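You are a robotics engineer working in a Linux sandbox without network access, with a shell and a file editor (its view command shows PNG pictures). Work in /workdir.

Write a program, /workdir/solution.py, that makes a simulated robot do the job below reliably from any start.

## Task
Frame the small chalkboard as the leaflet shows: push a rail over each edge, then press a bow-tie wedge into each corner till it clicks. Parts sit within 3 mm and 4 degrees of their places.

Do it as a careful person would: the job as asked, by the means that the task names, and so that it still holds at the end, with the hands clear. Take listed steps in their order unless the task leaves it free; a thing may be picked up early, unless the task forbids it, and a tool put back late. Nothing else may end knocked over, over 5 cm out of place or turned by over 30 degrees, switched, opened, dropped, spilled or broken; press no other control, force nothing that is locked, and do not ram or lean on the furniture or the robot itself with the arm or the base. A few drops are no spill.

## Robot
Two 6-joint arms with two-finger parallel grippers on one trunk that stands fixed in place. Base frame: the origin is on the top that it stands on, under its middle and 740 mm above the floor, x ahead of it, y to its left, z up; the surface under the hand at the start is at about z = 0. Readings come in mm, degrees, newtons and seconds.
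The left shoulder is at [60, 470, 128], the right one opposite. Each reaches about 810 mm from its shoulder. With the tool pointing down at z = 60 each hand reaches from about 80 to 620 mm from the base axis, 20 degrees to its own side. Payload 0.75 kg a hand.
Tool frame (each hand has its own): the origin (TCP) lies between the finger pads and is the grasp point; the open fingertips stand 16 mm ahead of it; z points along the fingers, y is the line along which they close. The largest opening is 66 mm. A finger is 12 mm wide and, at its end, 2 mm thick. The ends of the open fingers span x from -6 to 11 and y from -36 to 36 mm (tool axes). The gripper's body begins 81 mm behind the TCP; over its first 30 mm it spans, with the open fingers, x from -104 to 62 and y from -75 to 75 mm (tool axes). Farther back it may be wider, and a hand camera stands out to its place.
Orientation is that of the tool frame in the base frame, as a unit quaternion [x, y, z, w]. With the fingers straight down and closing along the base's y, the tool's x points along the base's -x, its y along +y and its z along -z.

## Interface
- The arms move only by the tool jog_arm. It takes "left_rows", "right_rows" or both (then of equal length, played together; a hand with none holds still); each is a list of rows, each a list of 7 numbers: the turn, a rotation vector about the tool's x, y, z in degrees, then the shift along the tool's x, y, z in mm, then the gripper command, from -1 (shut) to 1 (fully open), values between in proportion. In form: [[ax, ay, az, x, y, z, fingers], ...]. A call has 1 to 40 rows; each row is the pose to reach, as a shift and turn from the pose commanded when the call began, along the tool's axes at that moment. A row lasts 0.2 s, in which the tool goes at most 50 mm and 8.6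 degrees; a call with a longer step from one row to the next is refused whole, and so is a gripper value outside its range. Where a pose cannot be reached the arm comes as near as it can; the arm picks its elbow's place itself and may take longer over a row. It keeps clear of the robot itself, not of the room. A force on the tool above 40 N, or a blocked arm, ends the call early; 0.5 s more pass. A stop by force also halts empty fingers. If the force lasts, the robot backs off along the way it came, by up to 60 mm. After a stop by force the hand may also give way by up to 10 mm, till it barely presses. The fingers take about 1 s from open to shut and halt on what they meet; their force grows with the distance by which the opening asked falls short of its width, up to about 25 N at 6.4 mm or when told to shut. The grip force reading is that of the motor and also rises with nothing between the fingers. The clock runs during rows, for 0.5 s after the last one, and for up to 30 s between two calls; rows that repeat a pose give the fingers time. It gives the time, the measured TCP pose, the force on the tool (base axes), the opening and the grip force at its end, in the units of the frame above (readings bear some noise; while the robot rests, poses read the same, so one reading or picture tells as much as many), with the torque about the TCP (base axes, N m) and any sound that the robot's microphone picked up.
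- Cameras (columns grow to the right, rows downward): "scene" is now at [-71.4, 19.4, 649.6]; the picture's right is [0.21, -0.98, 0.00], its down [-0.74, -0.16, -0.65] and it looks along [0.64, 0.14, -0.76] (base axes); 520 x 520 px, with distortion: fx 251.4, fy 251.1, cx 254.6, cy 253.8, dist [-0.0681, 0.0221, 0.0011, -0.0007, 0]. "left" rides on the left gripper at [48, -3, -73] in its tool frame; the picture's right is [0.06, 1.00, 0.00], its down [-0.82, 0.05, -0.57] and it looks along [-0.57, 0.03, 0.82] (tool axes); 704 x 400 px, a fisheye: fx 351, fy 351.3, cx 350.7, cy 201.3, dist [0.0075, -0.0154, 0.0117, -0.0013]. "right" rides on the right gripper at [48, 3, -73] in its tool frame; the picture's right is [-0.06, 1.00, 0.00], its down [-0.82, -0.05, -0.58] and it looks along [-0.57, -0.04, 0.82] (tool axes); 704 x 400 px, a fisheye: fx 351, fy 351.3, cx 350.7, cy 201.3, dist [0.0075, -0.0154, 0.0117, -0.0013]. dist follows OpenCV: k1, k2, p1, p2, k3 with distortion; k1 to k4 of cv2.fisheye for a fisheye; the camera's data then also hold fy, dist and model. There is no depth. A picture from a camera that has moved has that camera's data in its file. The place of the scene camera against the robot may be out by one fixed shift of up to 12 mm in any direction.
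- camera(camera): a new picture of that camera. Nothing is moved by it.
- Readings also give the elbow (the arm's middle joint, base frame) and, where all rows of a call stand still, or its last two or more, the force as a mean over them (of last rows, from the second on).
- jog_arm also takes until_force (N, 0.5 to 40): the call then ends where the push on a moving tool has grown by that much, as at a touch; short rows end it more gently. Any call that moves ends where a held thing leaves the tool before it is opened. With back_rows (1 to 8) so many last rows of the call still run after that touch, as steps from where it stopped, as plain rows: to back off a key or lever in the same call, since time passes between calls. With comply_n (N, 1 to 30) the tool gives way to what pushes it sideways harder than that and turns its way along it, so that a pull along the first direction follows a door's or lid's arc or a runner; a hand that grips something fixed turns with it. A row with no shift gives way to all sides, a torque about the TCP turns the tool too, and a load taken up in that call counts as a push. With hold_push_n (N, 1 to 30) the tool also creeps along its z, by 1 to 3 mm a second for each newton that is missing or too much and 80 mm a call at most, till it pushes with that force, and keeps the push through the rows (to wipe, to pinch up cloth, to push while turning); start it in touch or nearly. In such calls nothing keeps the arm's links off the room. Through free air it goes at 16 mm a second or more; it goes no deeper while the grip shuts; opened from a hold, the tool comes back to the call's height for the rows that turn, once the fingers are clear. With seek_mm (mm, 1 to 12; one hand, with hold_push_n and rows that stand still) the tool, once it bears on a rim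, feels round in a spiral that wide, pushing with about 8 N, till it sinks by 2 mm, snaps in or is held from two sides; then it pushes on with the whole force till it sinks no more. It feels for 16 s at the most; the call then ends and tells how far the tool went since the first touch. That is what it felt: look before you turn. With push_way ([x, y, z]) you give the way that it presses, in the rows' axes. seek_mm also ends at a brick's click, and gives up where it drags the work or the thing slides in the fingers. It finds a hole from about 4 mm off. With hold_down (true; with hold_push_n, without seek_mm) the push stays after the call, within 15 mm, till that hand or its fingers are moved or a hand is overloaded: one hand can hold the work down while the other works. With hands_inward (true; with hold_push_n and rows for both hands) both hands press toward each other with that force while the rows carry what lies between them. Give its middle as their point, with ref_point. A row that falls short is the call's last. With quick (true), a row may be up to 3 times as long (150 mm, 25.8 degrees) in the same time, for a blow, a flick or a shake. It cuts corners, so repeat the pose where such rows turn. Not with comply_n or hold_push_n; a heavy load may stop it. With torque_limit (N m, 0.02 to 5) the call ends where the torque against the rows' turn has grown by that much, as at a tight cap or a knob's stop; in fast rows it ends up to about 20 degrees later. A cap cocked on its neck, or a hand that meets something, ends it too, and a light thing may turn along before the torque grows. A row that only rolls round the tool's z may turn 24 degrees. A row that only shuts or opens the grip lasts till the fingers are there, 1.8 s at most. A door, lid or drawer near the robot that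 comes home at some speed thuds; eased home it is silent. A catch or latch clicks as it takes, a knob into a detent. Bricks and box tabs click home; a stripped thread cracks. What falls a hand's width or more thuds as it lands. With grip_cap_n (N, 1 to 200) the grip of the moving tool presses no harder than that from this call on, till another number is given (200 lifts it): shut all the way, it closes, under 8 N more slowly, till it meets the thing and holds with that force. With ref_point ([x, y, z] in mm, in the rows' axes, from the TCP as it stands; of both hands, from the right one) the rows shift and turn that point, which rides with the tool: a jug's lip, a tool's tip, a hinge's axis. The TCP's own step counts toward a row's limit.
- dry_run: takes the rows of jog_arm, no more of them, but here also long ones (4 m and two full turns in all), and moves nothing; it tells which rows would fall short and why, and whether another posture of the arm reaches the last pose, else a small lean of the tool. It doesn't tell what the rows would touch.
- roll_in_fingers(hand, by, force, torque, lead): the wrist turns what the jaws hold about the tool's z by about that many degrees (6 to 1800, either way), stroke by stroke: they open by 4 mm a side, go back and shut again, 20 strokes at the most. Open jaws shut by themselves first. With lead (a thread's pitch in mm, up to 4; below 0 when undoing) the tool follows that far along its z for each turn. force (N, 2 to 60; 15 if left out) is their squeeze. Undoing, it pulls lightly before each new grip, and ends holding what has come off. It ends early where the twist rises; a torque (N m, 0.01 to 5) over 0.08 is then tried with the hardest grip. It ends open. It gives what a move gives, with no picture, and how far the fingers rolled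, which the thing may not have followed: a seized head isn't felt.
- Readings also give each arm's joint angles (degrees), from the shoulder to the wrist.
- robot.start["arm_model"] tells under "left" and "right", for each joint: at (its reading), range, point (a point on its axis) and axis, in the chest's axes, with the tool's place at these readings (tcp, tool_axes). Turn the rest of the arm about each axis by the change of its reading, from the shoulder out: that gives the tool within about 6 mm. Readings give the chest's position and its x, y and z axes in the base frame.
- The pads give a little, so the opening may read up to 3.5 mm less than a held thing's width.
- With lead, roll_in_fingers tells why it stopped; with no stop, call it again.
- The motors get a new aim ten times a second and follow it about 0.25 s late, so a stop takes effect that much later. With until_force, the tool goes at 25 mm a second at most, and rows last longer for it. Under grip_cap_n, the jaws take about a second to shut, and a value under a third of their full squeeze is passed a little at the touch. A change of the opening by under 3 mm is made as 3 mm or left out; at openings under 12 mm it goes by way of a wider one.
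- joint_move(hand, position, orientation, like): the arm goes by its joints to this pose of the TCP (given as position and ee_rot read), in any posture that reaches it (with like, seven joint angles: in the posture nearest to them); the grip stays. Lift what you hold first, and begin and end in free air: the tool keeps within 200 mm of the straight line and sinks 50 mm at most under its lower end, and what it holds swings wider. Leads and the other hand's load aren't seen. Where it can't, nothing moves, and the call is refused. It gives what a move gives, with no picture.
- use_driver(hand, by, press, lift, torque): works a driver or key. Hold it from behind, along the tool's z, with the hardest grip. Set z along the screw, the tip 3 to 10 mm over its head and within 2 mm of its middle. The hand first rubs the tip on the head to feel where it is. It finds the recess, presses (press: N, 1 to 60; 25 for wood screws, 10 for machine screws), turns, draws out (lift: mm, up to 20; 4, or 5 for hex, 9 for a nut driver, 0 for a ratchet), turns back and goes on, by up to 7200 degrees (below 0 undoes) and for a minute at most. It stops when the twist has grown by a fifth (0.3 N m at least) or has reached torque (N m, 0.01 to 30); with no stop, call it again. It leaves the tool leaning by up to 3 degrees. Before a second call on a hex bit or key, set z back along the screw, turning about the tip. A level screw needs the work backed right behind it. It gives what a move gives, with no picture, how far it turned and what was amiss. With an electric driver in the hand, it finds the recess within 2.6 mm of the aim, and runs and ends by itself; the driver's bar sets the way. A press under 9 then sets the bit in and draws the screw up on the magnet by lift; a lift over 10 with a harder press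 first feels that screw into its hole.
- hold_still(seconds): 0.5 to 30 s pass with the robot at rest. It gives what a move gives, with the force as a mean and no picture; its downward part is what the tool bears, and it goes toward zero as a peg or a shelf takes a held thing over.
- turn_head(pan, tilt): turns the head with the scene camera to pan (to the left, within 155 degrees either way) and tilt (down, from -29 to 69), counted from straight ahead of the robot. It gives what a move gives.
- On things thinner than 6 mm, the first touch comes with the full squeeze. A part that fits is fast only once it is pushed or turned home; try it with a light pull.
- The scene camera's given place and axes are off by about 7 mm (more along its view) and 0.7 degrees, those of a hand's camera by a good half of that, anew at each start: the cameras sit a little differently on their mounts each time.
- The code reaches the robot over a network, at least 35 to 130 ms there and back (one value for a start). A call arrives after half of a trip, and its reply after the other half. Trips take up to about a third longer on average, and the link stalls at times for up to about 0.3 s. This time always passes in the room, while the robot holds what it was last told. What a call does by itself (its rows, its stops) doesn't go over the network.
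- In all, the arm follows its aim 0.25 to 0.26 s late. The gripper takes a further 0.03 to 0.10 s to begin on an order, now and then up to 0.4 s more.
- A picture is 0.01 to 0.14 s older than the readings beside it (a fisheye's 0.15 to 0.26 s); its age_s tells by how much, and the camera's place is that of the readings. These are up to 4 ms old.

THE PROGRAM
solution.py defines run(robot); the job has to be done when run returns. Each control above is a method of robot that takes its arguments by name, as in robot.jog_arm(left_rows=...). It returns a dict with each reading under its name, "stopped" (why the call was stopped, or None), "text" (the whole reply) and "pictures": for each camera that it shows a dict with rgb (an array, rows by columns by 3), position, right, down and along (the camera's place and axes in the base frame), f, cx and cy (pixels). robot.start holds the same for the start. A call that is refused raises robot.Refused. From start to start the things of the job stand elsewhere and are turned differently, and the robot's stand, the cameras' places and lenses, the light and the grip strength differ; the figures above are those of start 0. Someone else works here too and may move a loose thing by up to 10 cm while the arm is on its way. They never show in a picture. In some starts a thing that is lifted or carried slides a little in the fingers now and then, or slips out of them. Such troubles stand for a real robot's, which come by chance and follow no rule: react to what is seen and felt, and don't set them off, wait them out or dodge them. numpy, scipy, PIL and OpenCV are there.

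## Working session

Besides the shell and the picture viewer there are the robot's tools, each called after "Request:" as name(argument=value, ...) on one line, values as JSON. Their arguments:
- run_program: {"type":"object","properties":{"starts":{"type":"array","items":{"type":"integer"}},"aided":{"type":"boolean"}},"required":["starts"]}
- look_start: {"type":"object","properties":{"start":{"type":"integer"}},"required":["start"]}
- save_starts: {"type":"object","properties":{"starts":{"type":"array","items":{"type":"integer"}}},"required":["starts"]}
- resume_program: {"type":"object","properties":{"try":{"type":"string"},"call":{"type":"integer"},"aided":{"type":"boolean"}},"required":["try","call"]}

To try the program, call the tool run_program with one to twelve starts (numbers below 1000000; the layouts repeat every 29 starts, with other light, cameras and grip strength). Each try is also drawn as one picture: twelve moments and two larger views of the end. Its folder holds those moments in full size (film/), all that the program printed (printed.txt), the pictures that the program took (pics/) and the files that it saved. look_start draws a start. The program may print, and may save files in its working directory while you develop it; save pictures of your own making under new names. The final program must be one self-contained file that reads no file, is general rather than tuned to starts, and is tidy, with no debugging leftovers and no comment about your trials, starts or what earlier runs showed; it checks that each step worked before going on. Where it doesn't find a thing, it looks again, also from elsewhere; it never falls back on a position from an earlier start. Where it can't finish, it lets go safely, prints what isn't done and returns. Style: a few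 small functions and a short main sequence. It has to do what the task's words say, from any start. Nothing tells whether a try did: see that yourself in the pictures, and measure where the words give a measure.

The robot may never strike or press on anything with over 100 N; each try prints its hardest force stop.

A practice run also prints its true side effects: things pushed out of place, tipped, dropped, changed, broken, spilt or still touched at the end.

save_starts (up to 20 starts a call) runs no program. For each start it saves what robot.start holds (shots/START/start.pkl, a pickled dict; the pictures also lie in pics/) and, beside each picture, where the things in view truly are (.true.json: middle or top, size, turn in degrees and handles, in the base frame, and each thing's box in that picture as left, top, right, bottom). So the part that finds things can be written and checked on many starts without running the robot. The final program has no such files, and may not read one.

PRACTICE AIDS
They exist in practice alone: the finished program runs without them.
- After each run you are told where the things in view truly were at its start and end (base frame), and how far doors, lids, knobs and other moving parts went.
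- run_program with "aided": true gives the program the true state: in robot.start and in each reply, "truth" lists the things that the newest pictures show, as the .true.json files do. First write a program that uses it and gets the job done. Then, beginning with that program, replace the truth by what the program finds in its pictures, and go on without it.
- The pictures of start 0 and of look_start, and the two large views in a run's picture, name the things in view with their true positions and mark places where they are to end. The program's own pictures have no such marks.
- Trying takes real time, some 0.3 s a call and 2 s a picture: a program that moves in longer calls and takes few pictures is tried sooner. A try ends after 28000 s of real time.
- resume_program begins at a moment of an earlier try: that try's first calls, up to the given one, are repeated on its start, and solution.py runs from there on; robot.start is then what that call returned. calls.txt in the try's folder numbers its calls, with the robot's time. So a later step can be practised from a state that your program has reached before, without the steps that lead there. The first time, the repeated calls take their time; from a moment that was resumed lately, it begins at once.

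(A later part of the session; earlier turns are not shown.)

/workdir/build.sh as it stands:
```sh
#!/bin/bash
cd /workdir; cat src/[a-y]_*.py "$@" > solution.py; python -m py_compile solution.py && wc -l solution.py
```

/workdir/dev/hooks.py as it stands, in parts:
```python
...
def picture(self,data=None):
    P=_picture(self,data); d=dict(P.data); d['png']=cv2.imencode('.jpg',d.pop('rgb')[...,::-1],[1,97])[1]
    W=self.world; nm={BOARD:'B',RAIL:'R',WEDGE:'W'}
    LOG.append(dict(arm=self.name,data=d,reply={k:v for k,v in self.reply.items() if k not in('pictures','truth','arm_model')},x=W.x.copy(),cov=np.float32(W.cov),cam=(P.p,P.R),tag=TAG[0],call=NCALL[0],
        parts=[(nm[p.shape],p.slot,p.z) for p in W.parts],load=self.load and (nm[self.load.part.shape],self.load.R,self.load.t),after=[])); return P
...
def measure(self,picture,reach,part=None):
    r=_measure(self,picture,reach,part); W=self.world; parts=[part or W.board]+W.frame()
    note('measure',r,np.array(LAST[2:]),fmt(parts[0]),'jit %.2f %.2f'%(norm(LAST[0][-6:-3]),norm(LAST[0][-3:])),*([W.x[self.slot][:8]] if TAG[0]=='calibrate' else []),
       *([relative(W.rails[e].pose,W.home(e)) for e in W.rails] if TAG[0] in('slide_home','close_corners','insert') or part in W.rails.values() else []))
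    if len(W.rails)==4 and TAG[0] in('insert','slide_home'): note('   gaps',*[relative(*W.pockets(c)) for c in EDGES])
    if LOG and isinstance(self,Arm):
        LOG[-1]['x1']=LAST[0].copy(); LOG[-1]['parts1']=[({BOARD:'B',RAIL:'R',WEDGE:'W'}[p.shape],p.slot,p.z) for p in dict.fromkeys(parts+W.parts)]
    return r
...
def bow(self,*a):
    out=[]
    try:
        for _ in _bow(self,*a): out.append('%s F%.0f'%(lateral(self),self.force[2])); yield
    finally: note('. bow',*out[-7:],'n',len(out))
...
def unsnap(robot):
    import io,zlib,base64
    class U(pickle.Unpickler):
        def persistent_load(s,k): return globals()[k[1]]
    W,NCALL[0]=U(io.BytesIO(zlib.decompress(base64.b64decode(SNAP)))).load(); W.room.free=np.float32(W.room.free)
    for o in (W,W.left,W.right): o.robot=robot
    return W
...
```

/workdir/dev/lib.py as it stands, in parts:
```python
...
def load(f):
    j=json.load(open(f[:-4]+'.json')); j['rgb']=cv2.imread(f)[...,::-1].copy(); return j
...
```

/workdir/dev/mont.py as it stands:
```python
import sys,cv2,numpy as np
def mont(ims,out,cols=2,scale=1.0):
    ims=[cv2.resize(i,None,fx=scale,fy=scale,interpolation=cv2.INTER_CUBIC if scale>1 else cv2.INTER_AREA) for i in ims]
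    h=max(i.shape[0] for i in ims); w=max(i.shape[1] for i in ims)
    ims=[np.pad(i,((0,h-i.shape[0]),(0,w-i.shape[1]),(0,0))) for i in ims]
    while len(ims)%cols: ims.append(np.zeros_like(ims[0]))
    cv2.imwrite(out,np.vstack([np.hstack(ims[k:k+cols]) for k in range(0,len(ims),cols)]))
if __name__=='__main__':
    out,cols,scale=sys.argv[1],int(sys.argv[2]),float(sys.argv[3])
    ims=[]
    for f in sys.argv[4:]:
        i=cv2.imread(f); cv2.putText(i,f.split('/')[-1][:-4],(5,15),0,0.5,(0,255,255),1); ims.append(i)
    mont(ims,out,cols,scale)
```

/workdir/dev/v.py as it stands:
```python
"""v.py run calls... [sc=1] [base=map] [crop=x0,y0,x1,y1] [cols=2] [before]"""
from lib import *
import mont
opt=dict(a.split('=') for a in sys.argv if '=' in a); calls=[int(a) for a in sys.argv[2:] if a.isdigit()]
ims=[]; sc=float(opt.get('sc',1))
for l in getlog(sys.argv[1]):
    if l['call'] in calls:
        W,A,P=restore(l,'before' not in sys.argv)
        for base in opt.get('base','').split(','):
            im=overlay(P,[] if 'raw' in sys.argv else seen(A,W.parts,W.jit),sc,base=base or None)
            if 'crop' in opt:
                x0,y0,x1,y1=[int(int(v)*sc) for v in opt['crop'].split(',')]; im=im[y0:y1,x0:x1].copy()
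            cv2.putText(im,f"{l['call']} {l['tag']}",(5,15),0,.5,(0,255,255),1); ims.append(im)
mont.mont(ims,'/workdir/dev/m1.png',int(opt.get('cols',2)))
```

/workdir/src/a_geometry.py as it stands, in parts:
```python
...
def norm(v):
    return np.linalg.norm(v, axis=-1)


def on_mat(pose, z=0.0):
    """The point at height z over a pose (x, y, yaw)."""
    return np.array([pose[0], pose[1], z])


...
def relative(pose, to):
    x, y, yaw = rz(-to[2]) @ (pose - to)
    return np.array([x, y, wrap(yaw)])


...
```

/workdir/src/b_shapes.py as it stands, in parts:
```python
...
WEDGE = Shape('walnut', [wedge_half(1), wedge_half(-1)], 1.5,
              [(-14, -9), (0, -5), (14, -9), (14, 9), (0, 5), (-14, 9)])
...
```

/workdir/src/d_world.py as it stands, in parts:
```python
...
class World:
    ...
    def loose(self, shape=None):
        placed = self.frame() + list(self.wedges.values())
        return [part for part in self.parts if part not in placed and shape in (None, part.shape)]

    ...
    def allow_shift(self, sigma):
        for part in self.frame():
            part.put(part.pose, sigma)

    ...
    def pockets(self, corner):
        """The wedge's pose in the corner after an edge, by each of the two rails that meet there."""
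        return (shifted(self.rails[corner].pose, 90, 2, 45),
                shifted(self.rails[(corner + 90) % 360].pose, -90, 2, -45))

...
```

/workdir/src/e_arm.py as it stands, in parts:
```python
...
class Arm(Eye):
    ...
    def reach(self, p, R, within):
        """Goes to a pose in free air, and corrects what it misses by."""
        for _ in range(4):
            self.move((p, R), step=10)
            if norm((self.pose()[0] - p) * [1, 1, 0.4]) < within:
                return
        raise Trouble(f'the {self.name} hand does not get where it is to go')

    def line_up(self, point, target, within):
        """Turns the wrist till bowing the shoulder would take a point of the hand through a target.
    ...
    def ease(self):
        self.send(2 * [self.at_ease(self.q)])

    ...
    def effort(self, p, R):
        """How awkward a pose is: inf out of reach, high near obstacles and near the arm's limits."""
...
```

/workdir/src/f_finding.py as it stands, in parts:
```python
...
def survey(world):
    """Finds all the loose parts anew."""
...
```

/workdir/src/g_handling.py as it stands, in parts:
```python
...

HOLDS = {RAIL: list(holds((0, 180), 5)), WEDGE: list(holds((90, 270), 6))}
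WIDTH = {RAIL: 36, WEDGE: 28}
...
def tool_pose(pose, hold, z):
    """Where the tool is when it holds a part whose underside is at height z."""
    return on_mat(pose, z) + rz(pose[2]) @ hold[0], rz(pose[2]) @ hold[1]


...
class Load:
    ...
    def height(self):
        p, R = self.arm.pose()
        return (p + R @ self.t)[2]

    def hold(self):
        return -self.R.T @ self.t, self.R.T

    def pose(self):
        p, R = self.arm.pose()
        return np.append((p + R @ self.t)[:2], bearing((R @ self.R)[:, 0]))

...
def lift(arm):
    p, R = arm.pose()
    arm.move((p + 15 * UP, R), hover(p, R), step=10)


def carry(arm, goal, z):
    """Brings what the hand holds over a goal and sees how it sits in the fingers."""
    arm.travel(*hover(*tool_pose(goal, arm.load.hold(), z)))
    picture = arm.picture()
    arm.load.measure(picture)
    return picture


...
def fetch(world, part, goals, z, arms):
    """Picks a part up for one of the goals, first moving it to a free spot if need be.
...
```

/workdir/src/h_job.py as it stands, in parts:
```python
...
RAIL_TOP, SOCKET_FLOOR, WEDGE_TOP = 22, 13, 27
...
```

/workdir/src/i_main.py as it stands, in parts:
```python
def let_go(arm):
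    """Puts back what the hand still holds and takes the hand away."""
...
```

View /workdir/dev/m1.png

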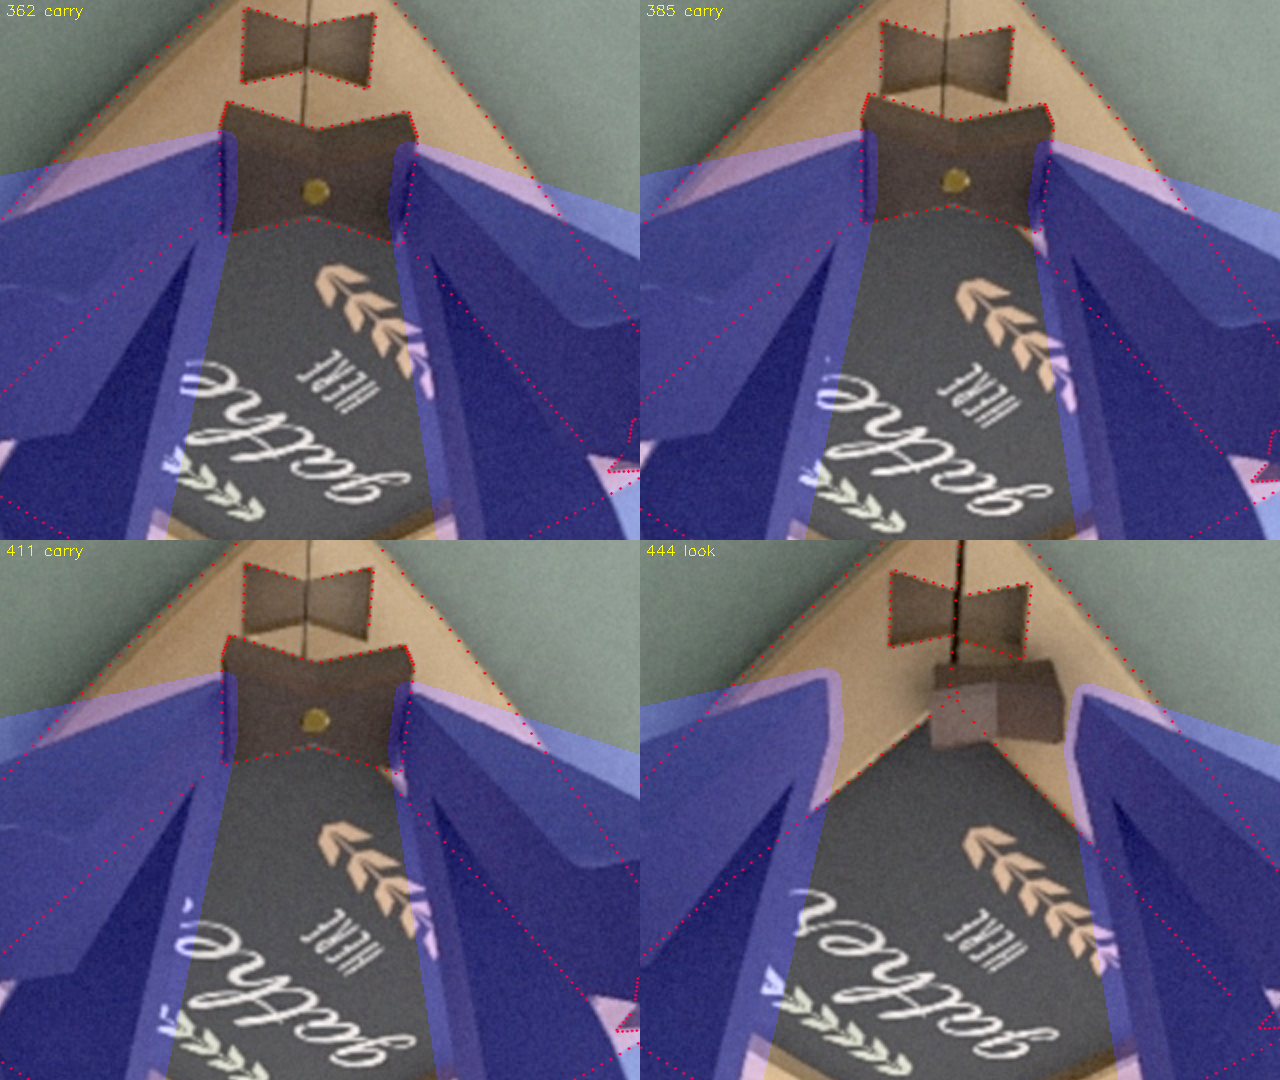

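```bash
cd /workdir && grep -n -B22 -A3 "left the tool" runs/017_start0/trace.txt | cut -c1-200; for r in runs/*; do [ -f $r/trace.txt ] && echo "$r $(grep -h ' load \[' $r/trace.txt | sed -E 's/.*\] \[ *([-0-9.]+) +([-0-9.]+) +([-0-9.]+) .* w ([0-9.]+)/\3(\4)/' | tr '\n' ' ' | cut -c1-260)"; done
```

```text
9-332           gaps [-0.5  -2.06  0.41] [ 2.13  0.14 -0.66] [-0.69  1.08  0.04] [0.92 0.79 0.21]
10-332       -> True 0.2s
11-332      grasp left W[447.1  326.41 169.55] [ 0.   4.  23.9]y90l0s0
12-333        . move True z 53.9 miss [1.63 0.72 4.24] [-0.24 -0.81 -0.21] F [-1.7  0.6  1.1]
13-334        . move True z 49.9 miss [ 1.09 -0.18  4.59] [-0.36 -0.46  0.46] F [ 1.4 -0.3  3.8]
14-335        . move True z 47.4 miss [ 0.94 -0.1   3.92] [-0.03 -0.49 -0.24] F [ 0.3 -0.5  1.7]
15-336        . move True z 23.9 miss [ 1.09 -0.83  2.5 ] [-0.2  -0.37 -0.15] F [0.8 0.5 3. ]
16-339      load [0.96 0.88] [ 0.35  0.69  0.29  0.1  -0.9   0.09] w 27.0
17-339    insert left 90
18-339      carry left [452.71 218.45 135.61] 22
19-341        load [0.94 0.94] [ 0.04  0.09 -0.12  0.04 -0.78 -0.13] w 27.0
20-341      measure True [0.85 0.  ] B[363.47 127.3    0.54] jit 0.09 0.05 [-1.85  0.54  0.06] [ 1.4   1.81 -0.16] [-0.15 -0.15  0.12] [-0.4  -0.87  0.07]
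21-341         gaps [-0.41 -0.69  0.22] [ 1.97  0.44 -0.28] [-0.49  1.12  0.04] [0.81 0.75 0.01]
22-342      . move True z 58.1 miss [-0.4  -0.12  1.84] [-0.02 -0.26  0.21] F [ 1.7 -1.1  2.2]
23-343      . move True z 54.1 miss [-0.03 -0.66 -0.01] [-0.11 -0.08 -0.1 ] F [-2.   0.1  0.7]
24-344      . move True z 51.6 miss [-0.57  0.12  0.27] [0.16 0.17 0.02] F [-0.2  0.5  1.4]
25-345      . move True z 41.1 miss [ 1.14 -0.4   4.17] [-0.03 -0.2  -0.06] F [ 1.  -2.1 10.4]
26-346      . move True z 95.2 miss [ 2.75 -0.19  8.77] [-0.77 -1.06  0.07] F [ 1.  -1.4 -2.6]
27-346      carry left [452.8  218.55 135.63] 22
28-348        load [0.92 0.88] [-0.01  0.07 -0.03  0.01 -0.7  -0.11] w 27.0
29-348      measure True [0.84 0.  ] B[363.47 127.28   0.54] jit 0.08 0.04 [-1.85  0.61  0.03] [ 1.36  1.45 -0.14] [ 0.16 -0.46 -0.05] [-0.55 -0.74  0.  ]
30-348         gaps [-0.63 -0.37  0.17] [ 1.45  0.07 -0.09] [-0.41  0.42 -0.05] [ 0.81  0.77 -0.03]
31:349        # stopped in row 8 (left hand): the held thing left the tool; the commanded pose is now the measured one ['stopped in row 8 (left hand): the held thing left the tool; the commanded pose 
32-349      . move False z 58.0 miss [ 1.18 -0.36  1.31] [-0.01 -0.03 -0.08] F [ 1.1 -0.5  2.6]
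33-349      !! insert Trouble('the left hand did not settle')
34-349    !! fit_wedge Trouble('the left hand did not settle')
runs/011_start0 -0.43(35.7) -0.1(35.7) 
runs/012_start0 -0.47(35.7) -0.04(35.7) 
runs/013_start0 
runs/014_start0 1.25(35.7) 0.18(35.7) 1.15(35.7) 0.03(35.7) 0.6(35.7) 3.78(35.7) 0.45(35.7) -0.12(35.7) 0.73(35.7) -0.2(35.7) 
runs/015_start0 0.95(27.0) -0.33(27.0) 1.89(27.0) 0.59(27.0) 0.3(27.0) -0.2(27.0) 0.26(27.0) 
runs/016_start0 
runs/017_start0 0.29(27.0) -0.12(27.0) -0.03(27.0) -0.09(27.0) -0.(27.0) 
runs/018_start0 
runs/018_start1 
runs/018_start2 
runs/019_start1 
runs/020_start0 0.37(27.0) 1.5(27.0) 0.19(27.0) -0.12(27.0) -0.69(27.0) -0.95(27.0) -0.99(27.0) -0.34(27.0) -0.63(27.0) -0.23(27.0) -0.38(27.0) 
runs/021_start0 0.2(27.0) -0.13(27.0) -0.06(27.0) 
runs/022_start0 0.09(27.0) -4.52(27.0) -2.23(27.0) 
runs/023_start0 0.17(27.0) 0.01(27.0) -0.39(27.0) 2.74(27.0) -0.69(27.0) -0.34(27.0) -0.49(27.0) -0.87(27.0) -0.14(27.0) 0.08(27.0) -0.06(27.0) 0.05(27.0) -0.11(27.0) 
runs/024_start0 
runs/025_start0 
runs/025_start1 
runs/026_start0 
runs/027_start0 
runs/028_start0 
runs/029_start0 
runs/030_start0 0.48(27.0) -0.17(27.0) 3.29(27.0) 0.13(27.0) 
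runs/031_start0 0.52(27.0) -0.32(27.0) 0.16(27.0) 2.56(27.0) 1.09(27.0) 0.11(27.0) -0.49(27.0) 0.34(27.0) -1.12(27.0) 
```

```bash
cd /workdir && sed -i 's/holds((90, 270), 6)/holds((90, 270), 4)/' src/g_handling.py && cat > dev/e14.py <<'E'
def main(robot):
    world=unsnap(robot); survey(world); socket=world.socket(180)
    wedge=min(world.loose(WEDGE),key=lambda part: norm(part.pose[:2]-[330,330]))
    arm,goal=fetch(world,wedge,[socket,socket+[0,0,180]],RAIL_TOP-6,[world.left]); load=arm.load
    for corner in (180,90,270):
        socket=world.socket(corner)
        flip=min((0,180),key=lambda f:arm.effort(*tool_pose(socket+[0,0,f],load.hold(),22)))
        G=lambda: world.socket(corner)+[0,0,flip]
        def st(): return '%s h%.1f'%(relative(load.pose(),G()),load.height())
        def remeasure(name):
            a=st(); t=load.t.copy(); P=arm.picture(); load.measure(P); world.allow_shift(.3); arm.measure(P,4)
            print('  ',NCALL[0],name,a,'->',st(),'dt',load.t-t,'jit',LAST[0][-6:-3])
        for rep in range(3):
            world.allow_shift(1); arm.measure(carry(arm,G(),RAIL_TOP),6)
            print(corner,NCALL[0],'gap',relative(*world.pockets(corner)),'hold',load.hold()[0],'tilt',(arm.pose()[1]@load.R)[2,:2]*57)
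            arm.reach(*tool_pose(G(),load.hold(),RAIL_TOP+8),within=3)
            arm.line_up(load.t,on_mat(G(),RAIL_TOP),.5); remeasure('near')
            arm.line_up(load.t,on_mat(G(),RAIL_TOP),.35)
            for _ in arm.bow(.2,20):
                if load.height()<RAIL_TOP-3.5 or arm.force[2]>6: break
                if load.height()>RAIL_TOP+5: arm.line_up(load.t,on_mat(G(),RAIL_TOP),.45)
            print('   end',st(),arm.force); arm.ease(); remeasure('low ')
            load.rocking=3; lift(arm)
    let_go(arm)
E
./build.sh dev/hooks.py dev/snap.py dev/e14.py
```

```text
1336 solution.py
```

Request:
resume_program(try="014_start0", call=324)

```text
start 0: the program ran to its end; ended at 932 s after 262 calls; force stops 0; side effects: none; picture: runs/032_start0/film.png
truly, at the start (base frame, mm): grooved frame rail middle [298.0, 423.0, 11.0], turned 96.0 degrees; grooved frame rail middle [296.0, -28.0, 11.0], turned 172.0 degrees; grooved frame rail middle [292.0, -134.0, 11.0], turned 3.0 degrees; grooved frame rail middle [245.0, 272.0, 11.0], turned -3.0 degrees; bow-tie wedge middle [491.0, 461.0, 7.0], turned 8.0 degrees; bow-tie wedge middle [444.0, 324.0, 7.0], turned 124.0 degrees; bow-tie wedge middle [229.0, -227.0, 7.0], turned -60.0 degrees; bow-tie wedge middle [399.0, -242.0, 7.0], turned -50.0 degrees; small lettered chalkboard middle [360.0, 125.0, 8.0], turned -90.0 degrees; frame leaflet middle [605.0, 202.0, 133.0], turned -93.0 degrees; pumpkin rib middle [300.0, -349.0, 67.0], turned 90.0 degrees; pumpkin rib middle [365.0, -349.0, 67.0], turned 90.0 degrees; pumpkin rib middle [430.0, -349.0, 67.0], turned 90.0 degrees; lantern roof middle [285.0, 672.0, 34.0], turned -88.0 degrees
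truly, at the end (base frame, mm): grooved frame rail middle [358.0, 220.0, 11.0], turned 180.0 degrees; grooved frame rail middle [359.0, 35.0, 11.0], turned -1.0 degrees; grooved frame rail middle [266.0, 128.0, 11.0], turned -90.0 degrees; grooved frame rail middle [450.0, 127.0, 11.0], turned 90.0 degrees; bow-tie wedge middle [491.0, 461.0, 7.0], turned 8.0 degrees; bow-tie wedge middle [331.0, 60.0, 19.0], turned -1.0 degrees; bow-tie wedge middle [229.0, -227.0, 7.0], turned -60.0 degrees; bow-tie wedge middle [399.0, -242.0, 7.0], turned -50.0 degrees; pumpkin rib middle [300.0, -349.0, 67.0], turned 90.0 degrees; pumpkin rib middle [365.0, -349.0, 67.0], turned 90.0 degrees; pumpkin rib middle [430.0, -349.0, 67.0], turned 90.0 degrees; slotted oak stand middle [365.0, -535.0, 64.0], turned -90.0 degrees; lantern roof middle [285.0, 672.0, 34.0], turned -88.0 degrees; carrying ring middle [150.0, 730.0, 24.0], turned -60.0 degrees; grooved corner post middle [310.0, 800.0, 70.0], turned 0.0 degrees; grooved corner post middle [380.0, 800.0, 70.0], turned 90.0 degrees
 0.07 0.01]
180 386 gap [ 0.48  0.43 -0.19] hold [-0.24  6.77 24.97] tilt [-0.21 -0.26]
   392 near [ 0.01  2.36 -0.08] h31.2 -> [-0.22  2.42  0.02] h30.5 dt [-0.04  0.    0.62] jit [0.11 0.06 0.01]
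   end [-0.5  -1.24  0.19] h17.8 [-1.4  2.8  0.9]
   411 low  [-0.55 -1.73  0.18] h18.0 -> [-0.42 -1.24  0.32] h17.9 dt [-0.03 -0.05  0.19] jit [ 0.14 -0.2   0.04]
90 414 gap [0.08 0.32 0.22] hold [-0.21  7.33 25.38] tilt [-0.2   1.97]
   419 near [-1.93 -0.11 -0.03] h31.8 -> [-1.94 -0.15 -0.02] h31.7 dt [-0.02  0.01  0.11] jit [-0.   -0.01  0.02]
   end [-0.18  0.65  0.06] h22.0 [-2.6  1.4  8.9]
   433 low  [-0.4   1.71  0.14] h23.2 -> [-0.19  1.73  0.18] h23.2 dt [-0.03  0.01 -0.01] jit [-0.09  0.07  0.01]
90 436 gap [-0.43  0.75  0.52] hold [-0.17  7.54 25.44] tilt [0.15 0.96]
   442 near [-2.16 -0.11 -0.18] h33.3 -> [-1.83 -0.15  0.02] h33.2 dt [ 0.01 -0.03  0.09] jit [-0.09  0.07  0.  ]
   end [0.8  0.02 0.21] h18.1 [-1.3  0.6  4.8]
   469 low  [ 0.42 -0.3   0.19] h19.4 -> [ 0.66 -0.43  0.24] h19.5 dt [-0.03  0.02 -0.1 ] jit [-0.01  0.15 -0.04]
90 472 gap [-0.26 -0.06  0.28] hold [-0.21  7.67 25.45] tilt [0.36 0.5 ]
   474 near [-2.21 -0.22  0.18] h32.9 -> [-2.03 -0.42  0.1 ] h33.0 dt [ 0.01  0.05 -0.1 ] jit [-0.01  0.13  0.  ]
   end [ 0.75 -0.23 -0.12] h19.3 [-0.5 -0.7  7.3]
   499 low  [ 0.62 -0.08 -0.02] h19.3 -> [ 0.58 -0.21  0.08] h19.1 dt [0.01 0.03 0.21] jit [ 0.06  0.03 -0.01]
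270 503 gap [-1.4   0.29  0.61] hold [-0.23  7.66 25.35] tilt [0.09 0.66]
   510 near [ 1.96 -0.27  0.14] h32.0 -> [ 2.3  -0.36  0.34] h32.0 dt [-0.   -0.05  0.03] jit [ 0.05 -0.08  0.01]
   end [ 0.2  -0.16  0.18] h20.4 [-0.4  2.6  7.3]
   524 low  [ 0.35 -0.02  0.18] h20.4 -> [ 0.62 -0.35  0.32] h20.5 dt [ 0.01 -0.01 -0.12] jit [-0.03 -0.2  -0.04]
270 527 gap [-1.08 -0.28  0.91] hold [-0.27  7.   25.21] tilt [-0.25 -1.71]
   531 near [ 1.85 -0.93  0.05] h33.5 -> [ 1.95 -1.16  0.29] h32.9 dt [-0.04 -0.    0.63] jit [-0.04 -0.08 -0.01]
   end [ 0.28 -0.89  0.25] h20.6 [-2.6  4.8  8.9]
   551 low  [ 0.43 -0.75  0.25] h20.5 -> [ 0.5  -0.93  0.11] h20.5 dt [-0.01  0.04  0.02] jit [-0.01 -0.12 -0.01]
270 554 gap [-0.59 -0.26  1.23] hold [-0.26  7.59 25.77] tilt [-0.23  2.01]
   557 near [ 2.07 -0.33  0.03] h32.4 -> [ 2.1  -0.2   0.14] h32.6 dt [ 0.03 -0.04 -0.24] jit [0.04 0.07 0.01]
   end [ 0.46 -0.4   0.24] h20.0 [-0.2  0.2 10.6]
   581 low  [ 0.59 -0.32  0.25] h20.0 -> [ 0.6  -0.5   0.38] h20.1 dt [ 0.02 -0.04 -0.09] jit [-0.07 -0.06 -0.02]
cpu 4.990453399 calls 586 pics 29
```

```bash
cd /workdir; head -14 runs/032_start0/printed.txt; tail -12 runs/032_start0/trace.txt | cut -c1-200; python dev/v.py 32 411 433 469 499 524 581 sc=3 crop=270,80,430,220 cols=3
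```

```text
180 339 gap [ 0.35  0.57 -0.15] hold [-0.15  6.35 22.08] tilt [-0.83 -0.18]
   344 near [-0.07  3.01 -0.04] h31.4 -> [-0.18  3.13 -0.09] h30.9 dt [-0.01  0.03  0.5 ] jit [ 0.07 -0.02 -0.02]
   end [-0.39  0.53 -0.05] h22.3 [-0.2  1.2  9.2]
   362 low  [-0.39  0.72 -0.06] h22.3 -> [-0.37  0.74  0.03] h22.3 dt [-0.03 -0.04  0.01] jit [-0.   -0.    0.02]
180 365 gap [ 0.5   0.58 -0.03] hold [-0.17  6.64 22.  ] tilt [-0.34  0.24]
   368 near [0.04 2.7  0.17] h31.3 -> [-0.06  2.59  0.34] h30.8 dt [-0.02  0.01  0.43] jit [-0.01  0.08 -0.02]
   end [0.34 0.75 0.27] h22.6 [-0.8 -0.2  9.6]
   383 low  [0.18 0.89 0.12] h22.7 -> [-0.04  0.94  0.17] h22.7 dt [-0.02  0.   -0.03] jit [0.09 0.07 0.01]
180 386 gap [ 0.48  0.43 -0.19] hold [-0.24  6.77 24.97] tilt [-0.21 -0.26]
   392 near [ 0.01  2.36 -0.08] h31.2 -> [-0.22  2.42  0.02] h30.5 dt [-0.04  0.    0.62] jit [0.11 0.06 0.01]
   end [-0.5  -1.24  0.19] h17.8 [-1.4  2.8  0.9]
   411 low  [-0.55 -1.73  0.18] h18.0 -> [-0.42 -1.24  0.32] h17.9 dt [-0.03 -0.05  0.19] jit [ 0.14 -0.2   0.04]
90 414 gap [0.08 0.32 0.22] hold [-0.21  7.33 25.38] tilt [-0.2   1.97]
   419 near [-1.93 -0.11 -0.03] h31.8 -> [-1.94 -0.15 -0.02] h31.7 dt [-0.02  0.01  0.11] jit [-0.   -0.01  0.02]
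554  measure True [1. 0.] B[363.58 127.22   0.55] jit 0.03 0.01
556  . lined up 1 [ 0.2  0.1 32.4]
557  load [0.58 0.47] [ 0.03 -0.03 -0.24  0.06  0.06 -0.06] w 27.0
557  measure True [0.72 0.  ] B[363.58 127.22   0.55] jit 0.08 0.02
559  . lined up 2 [ 0.   0.3 32.7]
565  . lined up 4 [ 0.2  0.  30.6]
571  . lined up 3 [-0.1  0.3 26.1]
579  . bow [-0.3  0.2 25. ] F1 [ 0.2 -0.4 22.9] F2 [ 0.1 -0.1 22. ] F1 [-0.3 -0.5 20.5] F3 [-0.3 -0.5 20.5] F5 [-0.3 -0.6 20.4] F6 [ 0.3 -1.  20. ] F11 n 13
581  load [0.32 0.19] [ 0.02 -0.04 -0.09 -0.08  0.01 -0.16] w 27.0
581  measure True [0.78 0.  ] B[363.58 127.22   0.55] jit 0.09 0.02
582  let_go left
584      # stopped in row 11 (left hand): the held thing left the tool; the commanded pose is now the []
```

View /workdir/dev/m1.png

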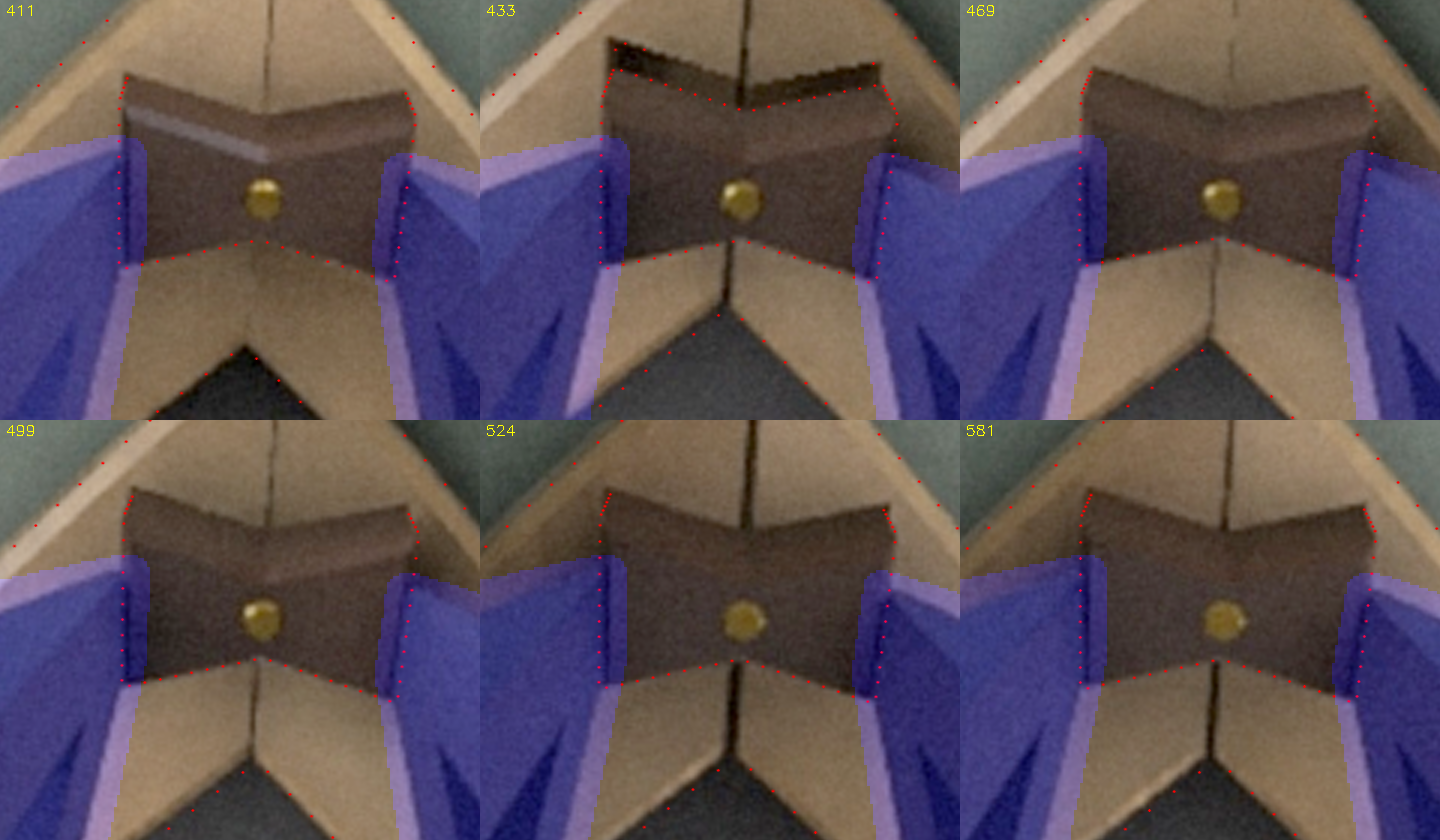

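```bash
cd /workdir && python - <<'E'
import json,glob
j=json.load(open(glob.glob('shots/0/pics/*scene.true.json')[0]))
for t in (j if isinstance(j,list) else j.get('things',j)):
    if any(k in t['name'] for k in('wedge','rail','chalk')): print({k:v for k,v in t.items() if k!='box'})
E
python dev/v.py 30 444 385 raw base=,walnut,wood sc=1 crop=130,0,600,330 cols=3
```

```text
{'name': 'grooved frame rail', 'centre': [298.0, 423.0, 11.0], 'size': [220.0, 36.0, 22.0], 'yaw': 96.0, 'tilt': 0, 'foot_top_z': [0.0, 22.0]}
{'name': 'grooved frame rail', 'centre': [296.0, -28.0, 11.0], 'size': [220.0, 36.0, 22.0], 'yaw': 172.0, 'tilt': 0, 'foot_top_z': [0.0, 22.0]}
{'name': 'grooved frame rail', 'centre': [292.0, -134.0, 11.0], 'size': [220.0, 36.0, 22.0], 'yaw': 3.0, 'tilt': 0, 'foot_top_z': [0.0, 22.0]}
{'name': 'grooved frame rail', 'centre': [245.0, 272.0, 11.0], 'size': [220.0, 36.0, 22.0], 'yaw': -3.0, 'tilt': 0, 'foot_top_z': [0.0, 22.0]}
{'name': 'bow-tie wedge', 'centre': [491.0, 461.0, 7.0], 'size': [33.0, 33.0, 14.0], 'yaw': 8.0, 'tilt': 0, 'foot_top_z': [0.0, 14.0]}
{'name': 'bow-tie wedge', 'centre': [444.0, 324.0, 7.0], 'size': [33.0, 33.0, 14.0], 'yaw': 124.0, 'tilt': 0, 'foot_top_z': [0.0, 14.0]}
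{'name': 'bow-tie wedge', 'centre': [229.0, -227.0, 7.0], 'size': [33.0, 33.0, 14.0], 'yaw': -60.0, 'tilt': 0, 'foot_top_z': [0.0, 14.0]}
{'name': 'bow-tie wedge', 'centre': [399.0, -242.0, 7.0], 'size': [33.0, 33.0, 14.0], 'yaw': -50.0, 'tilt': 0, 'foot_top_z': [0.0, 14.0]}
{'name': 'small lettered chalkboard', 'centre': [360.0, 125.0, 8.0], 'size': [160.0, 160.0, 4.0], 'yaw': -90.0, 'tilt': 0, 'foot_top_z': [6.0, 10.0]}
```

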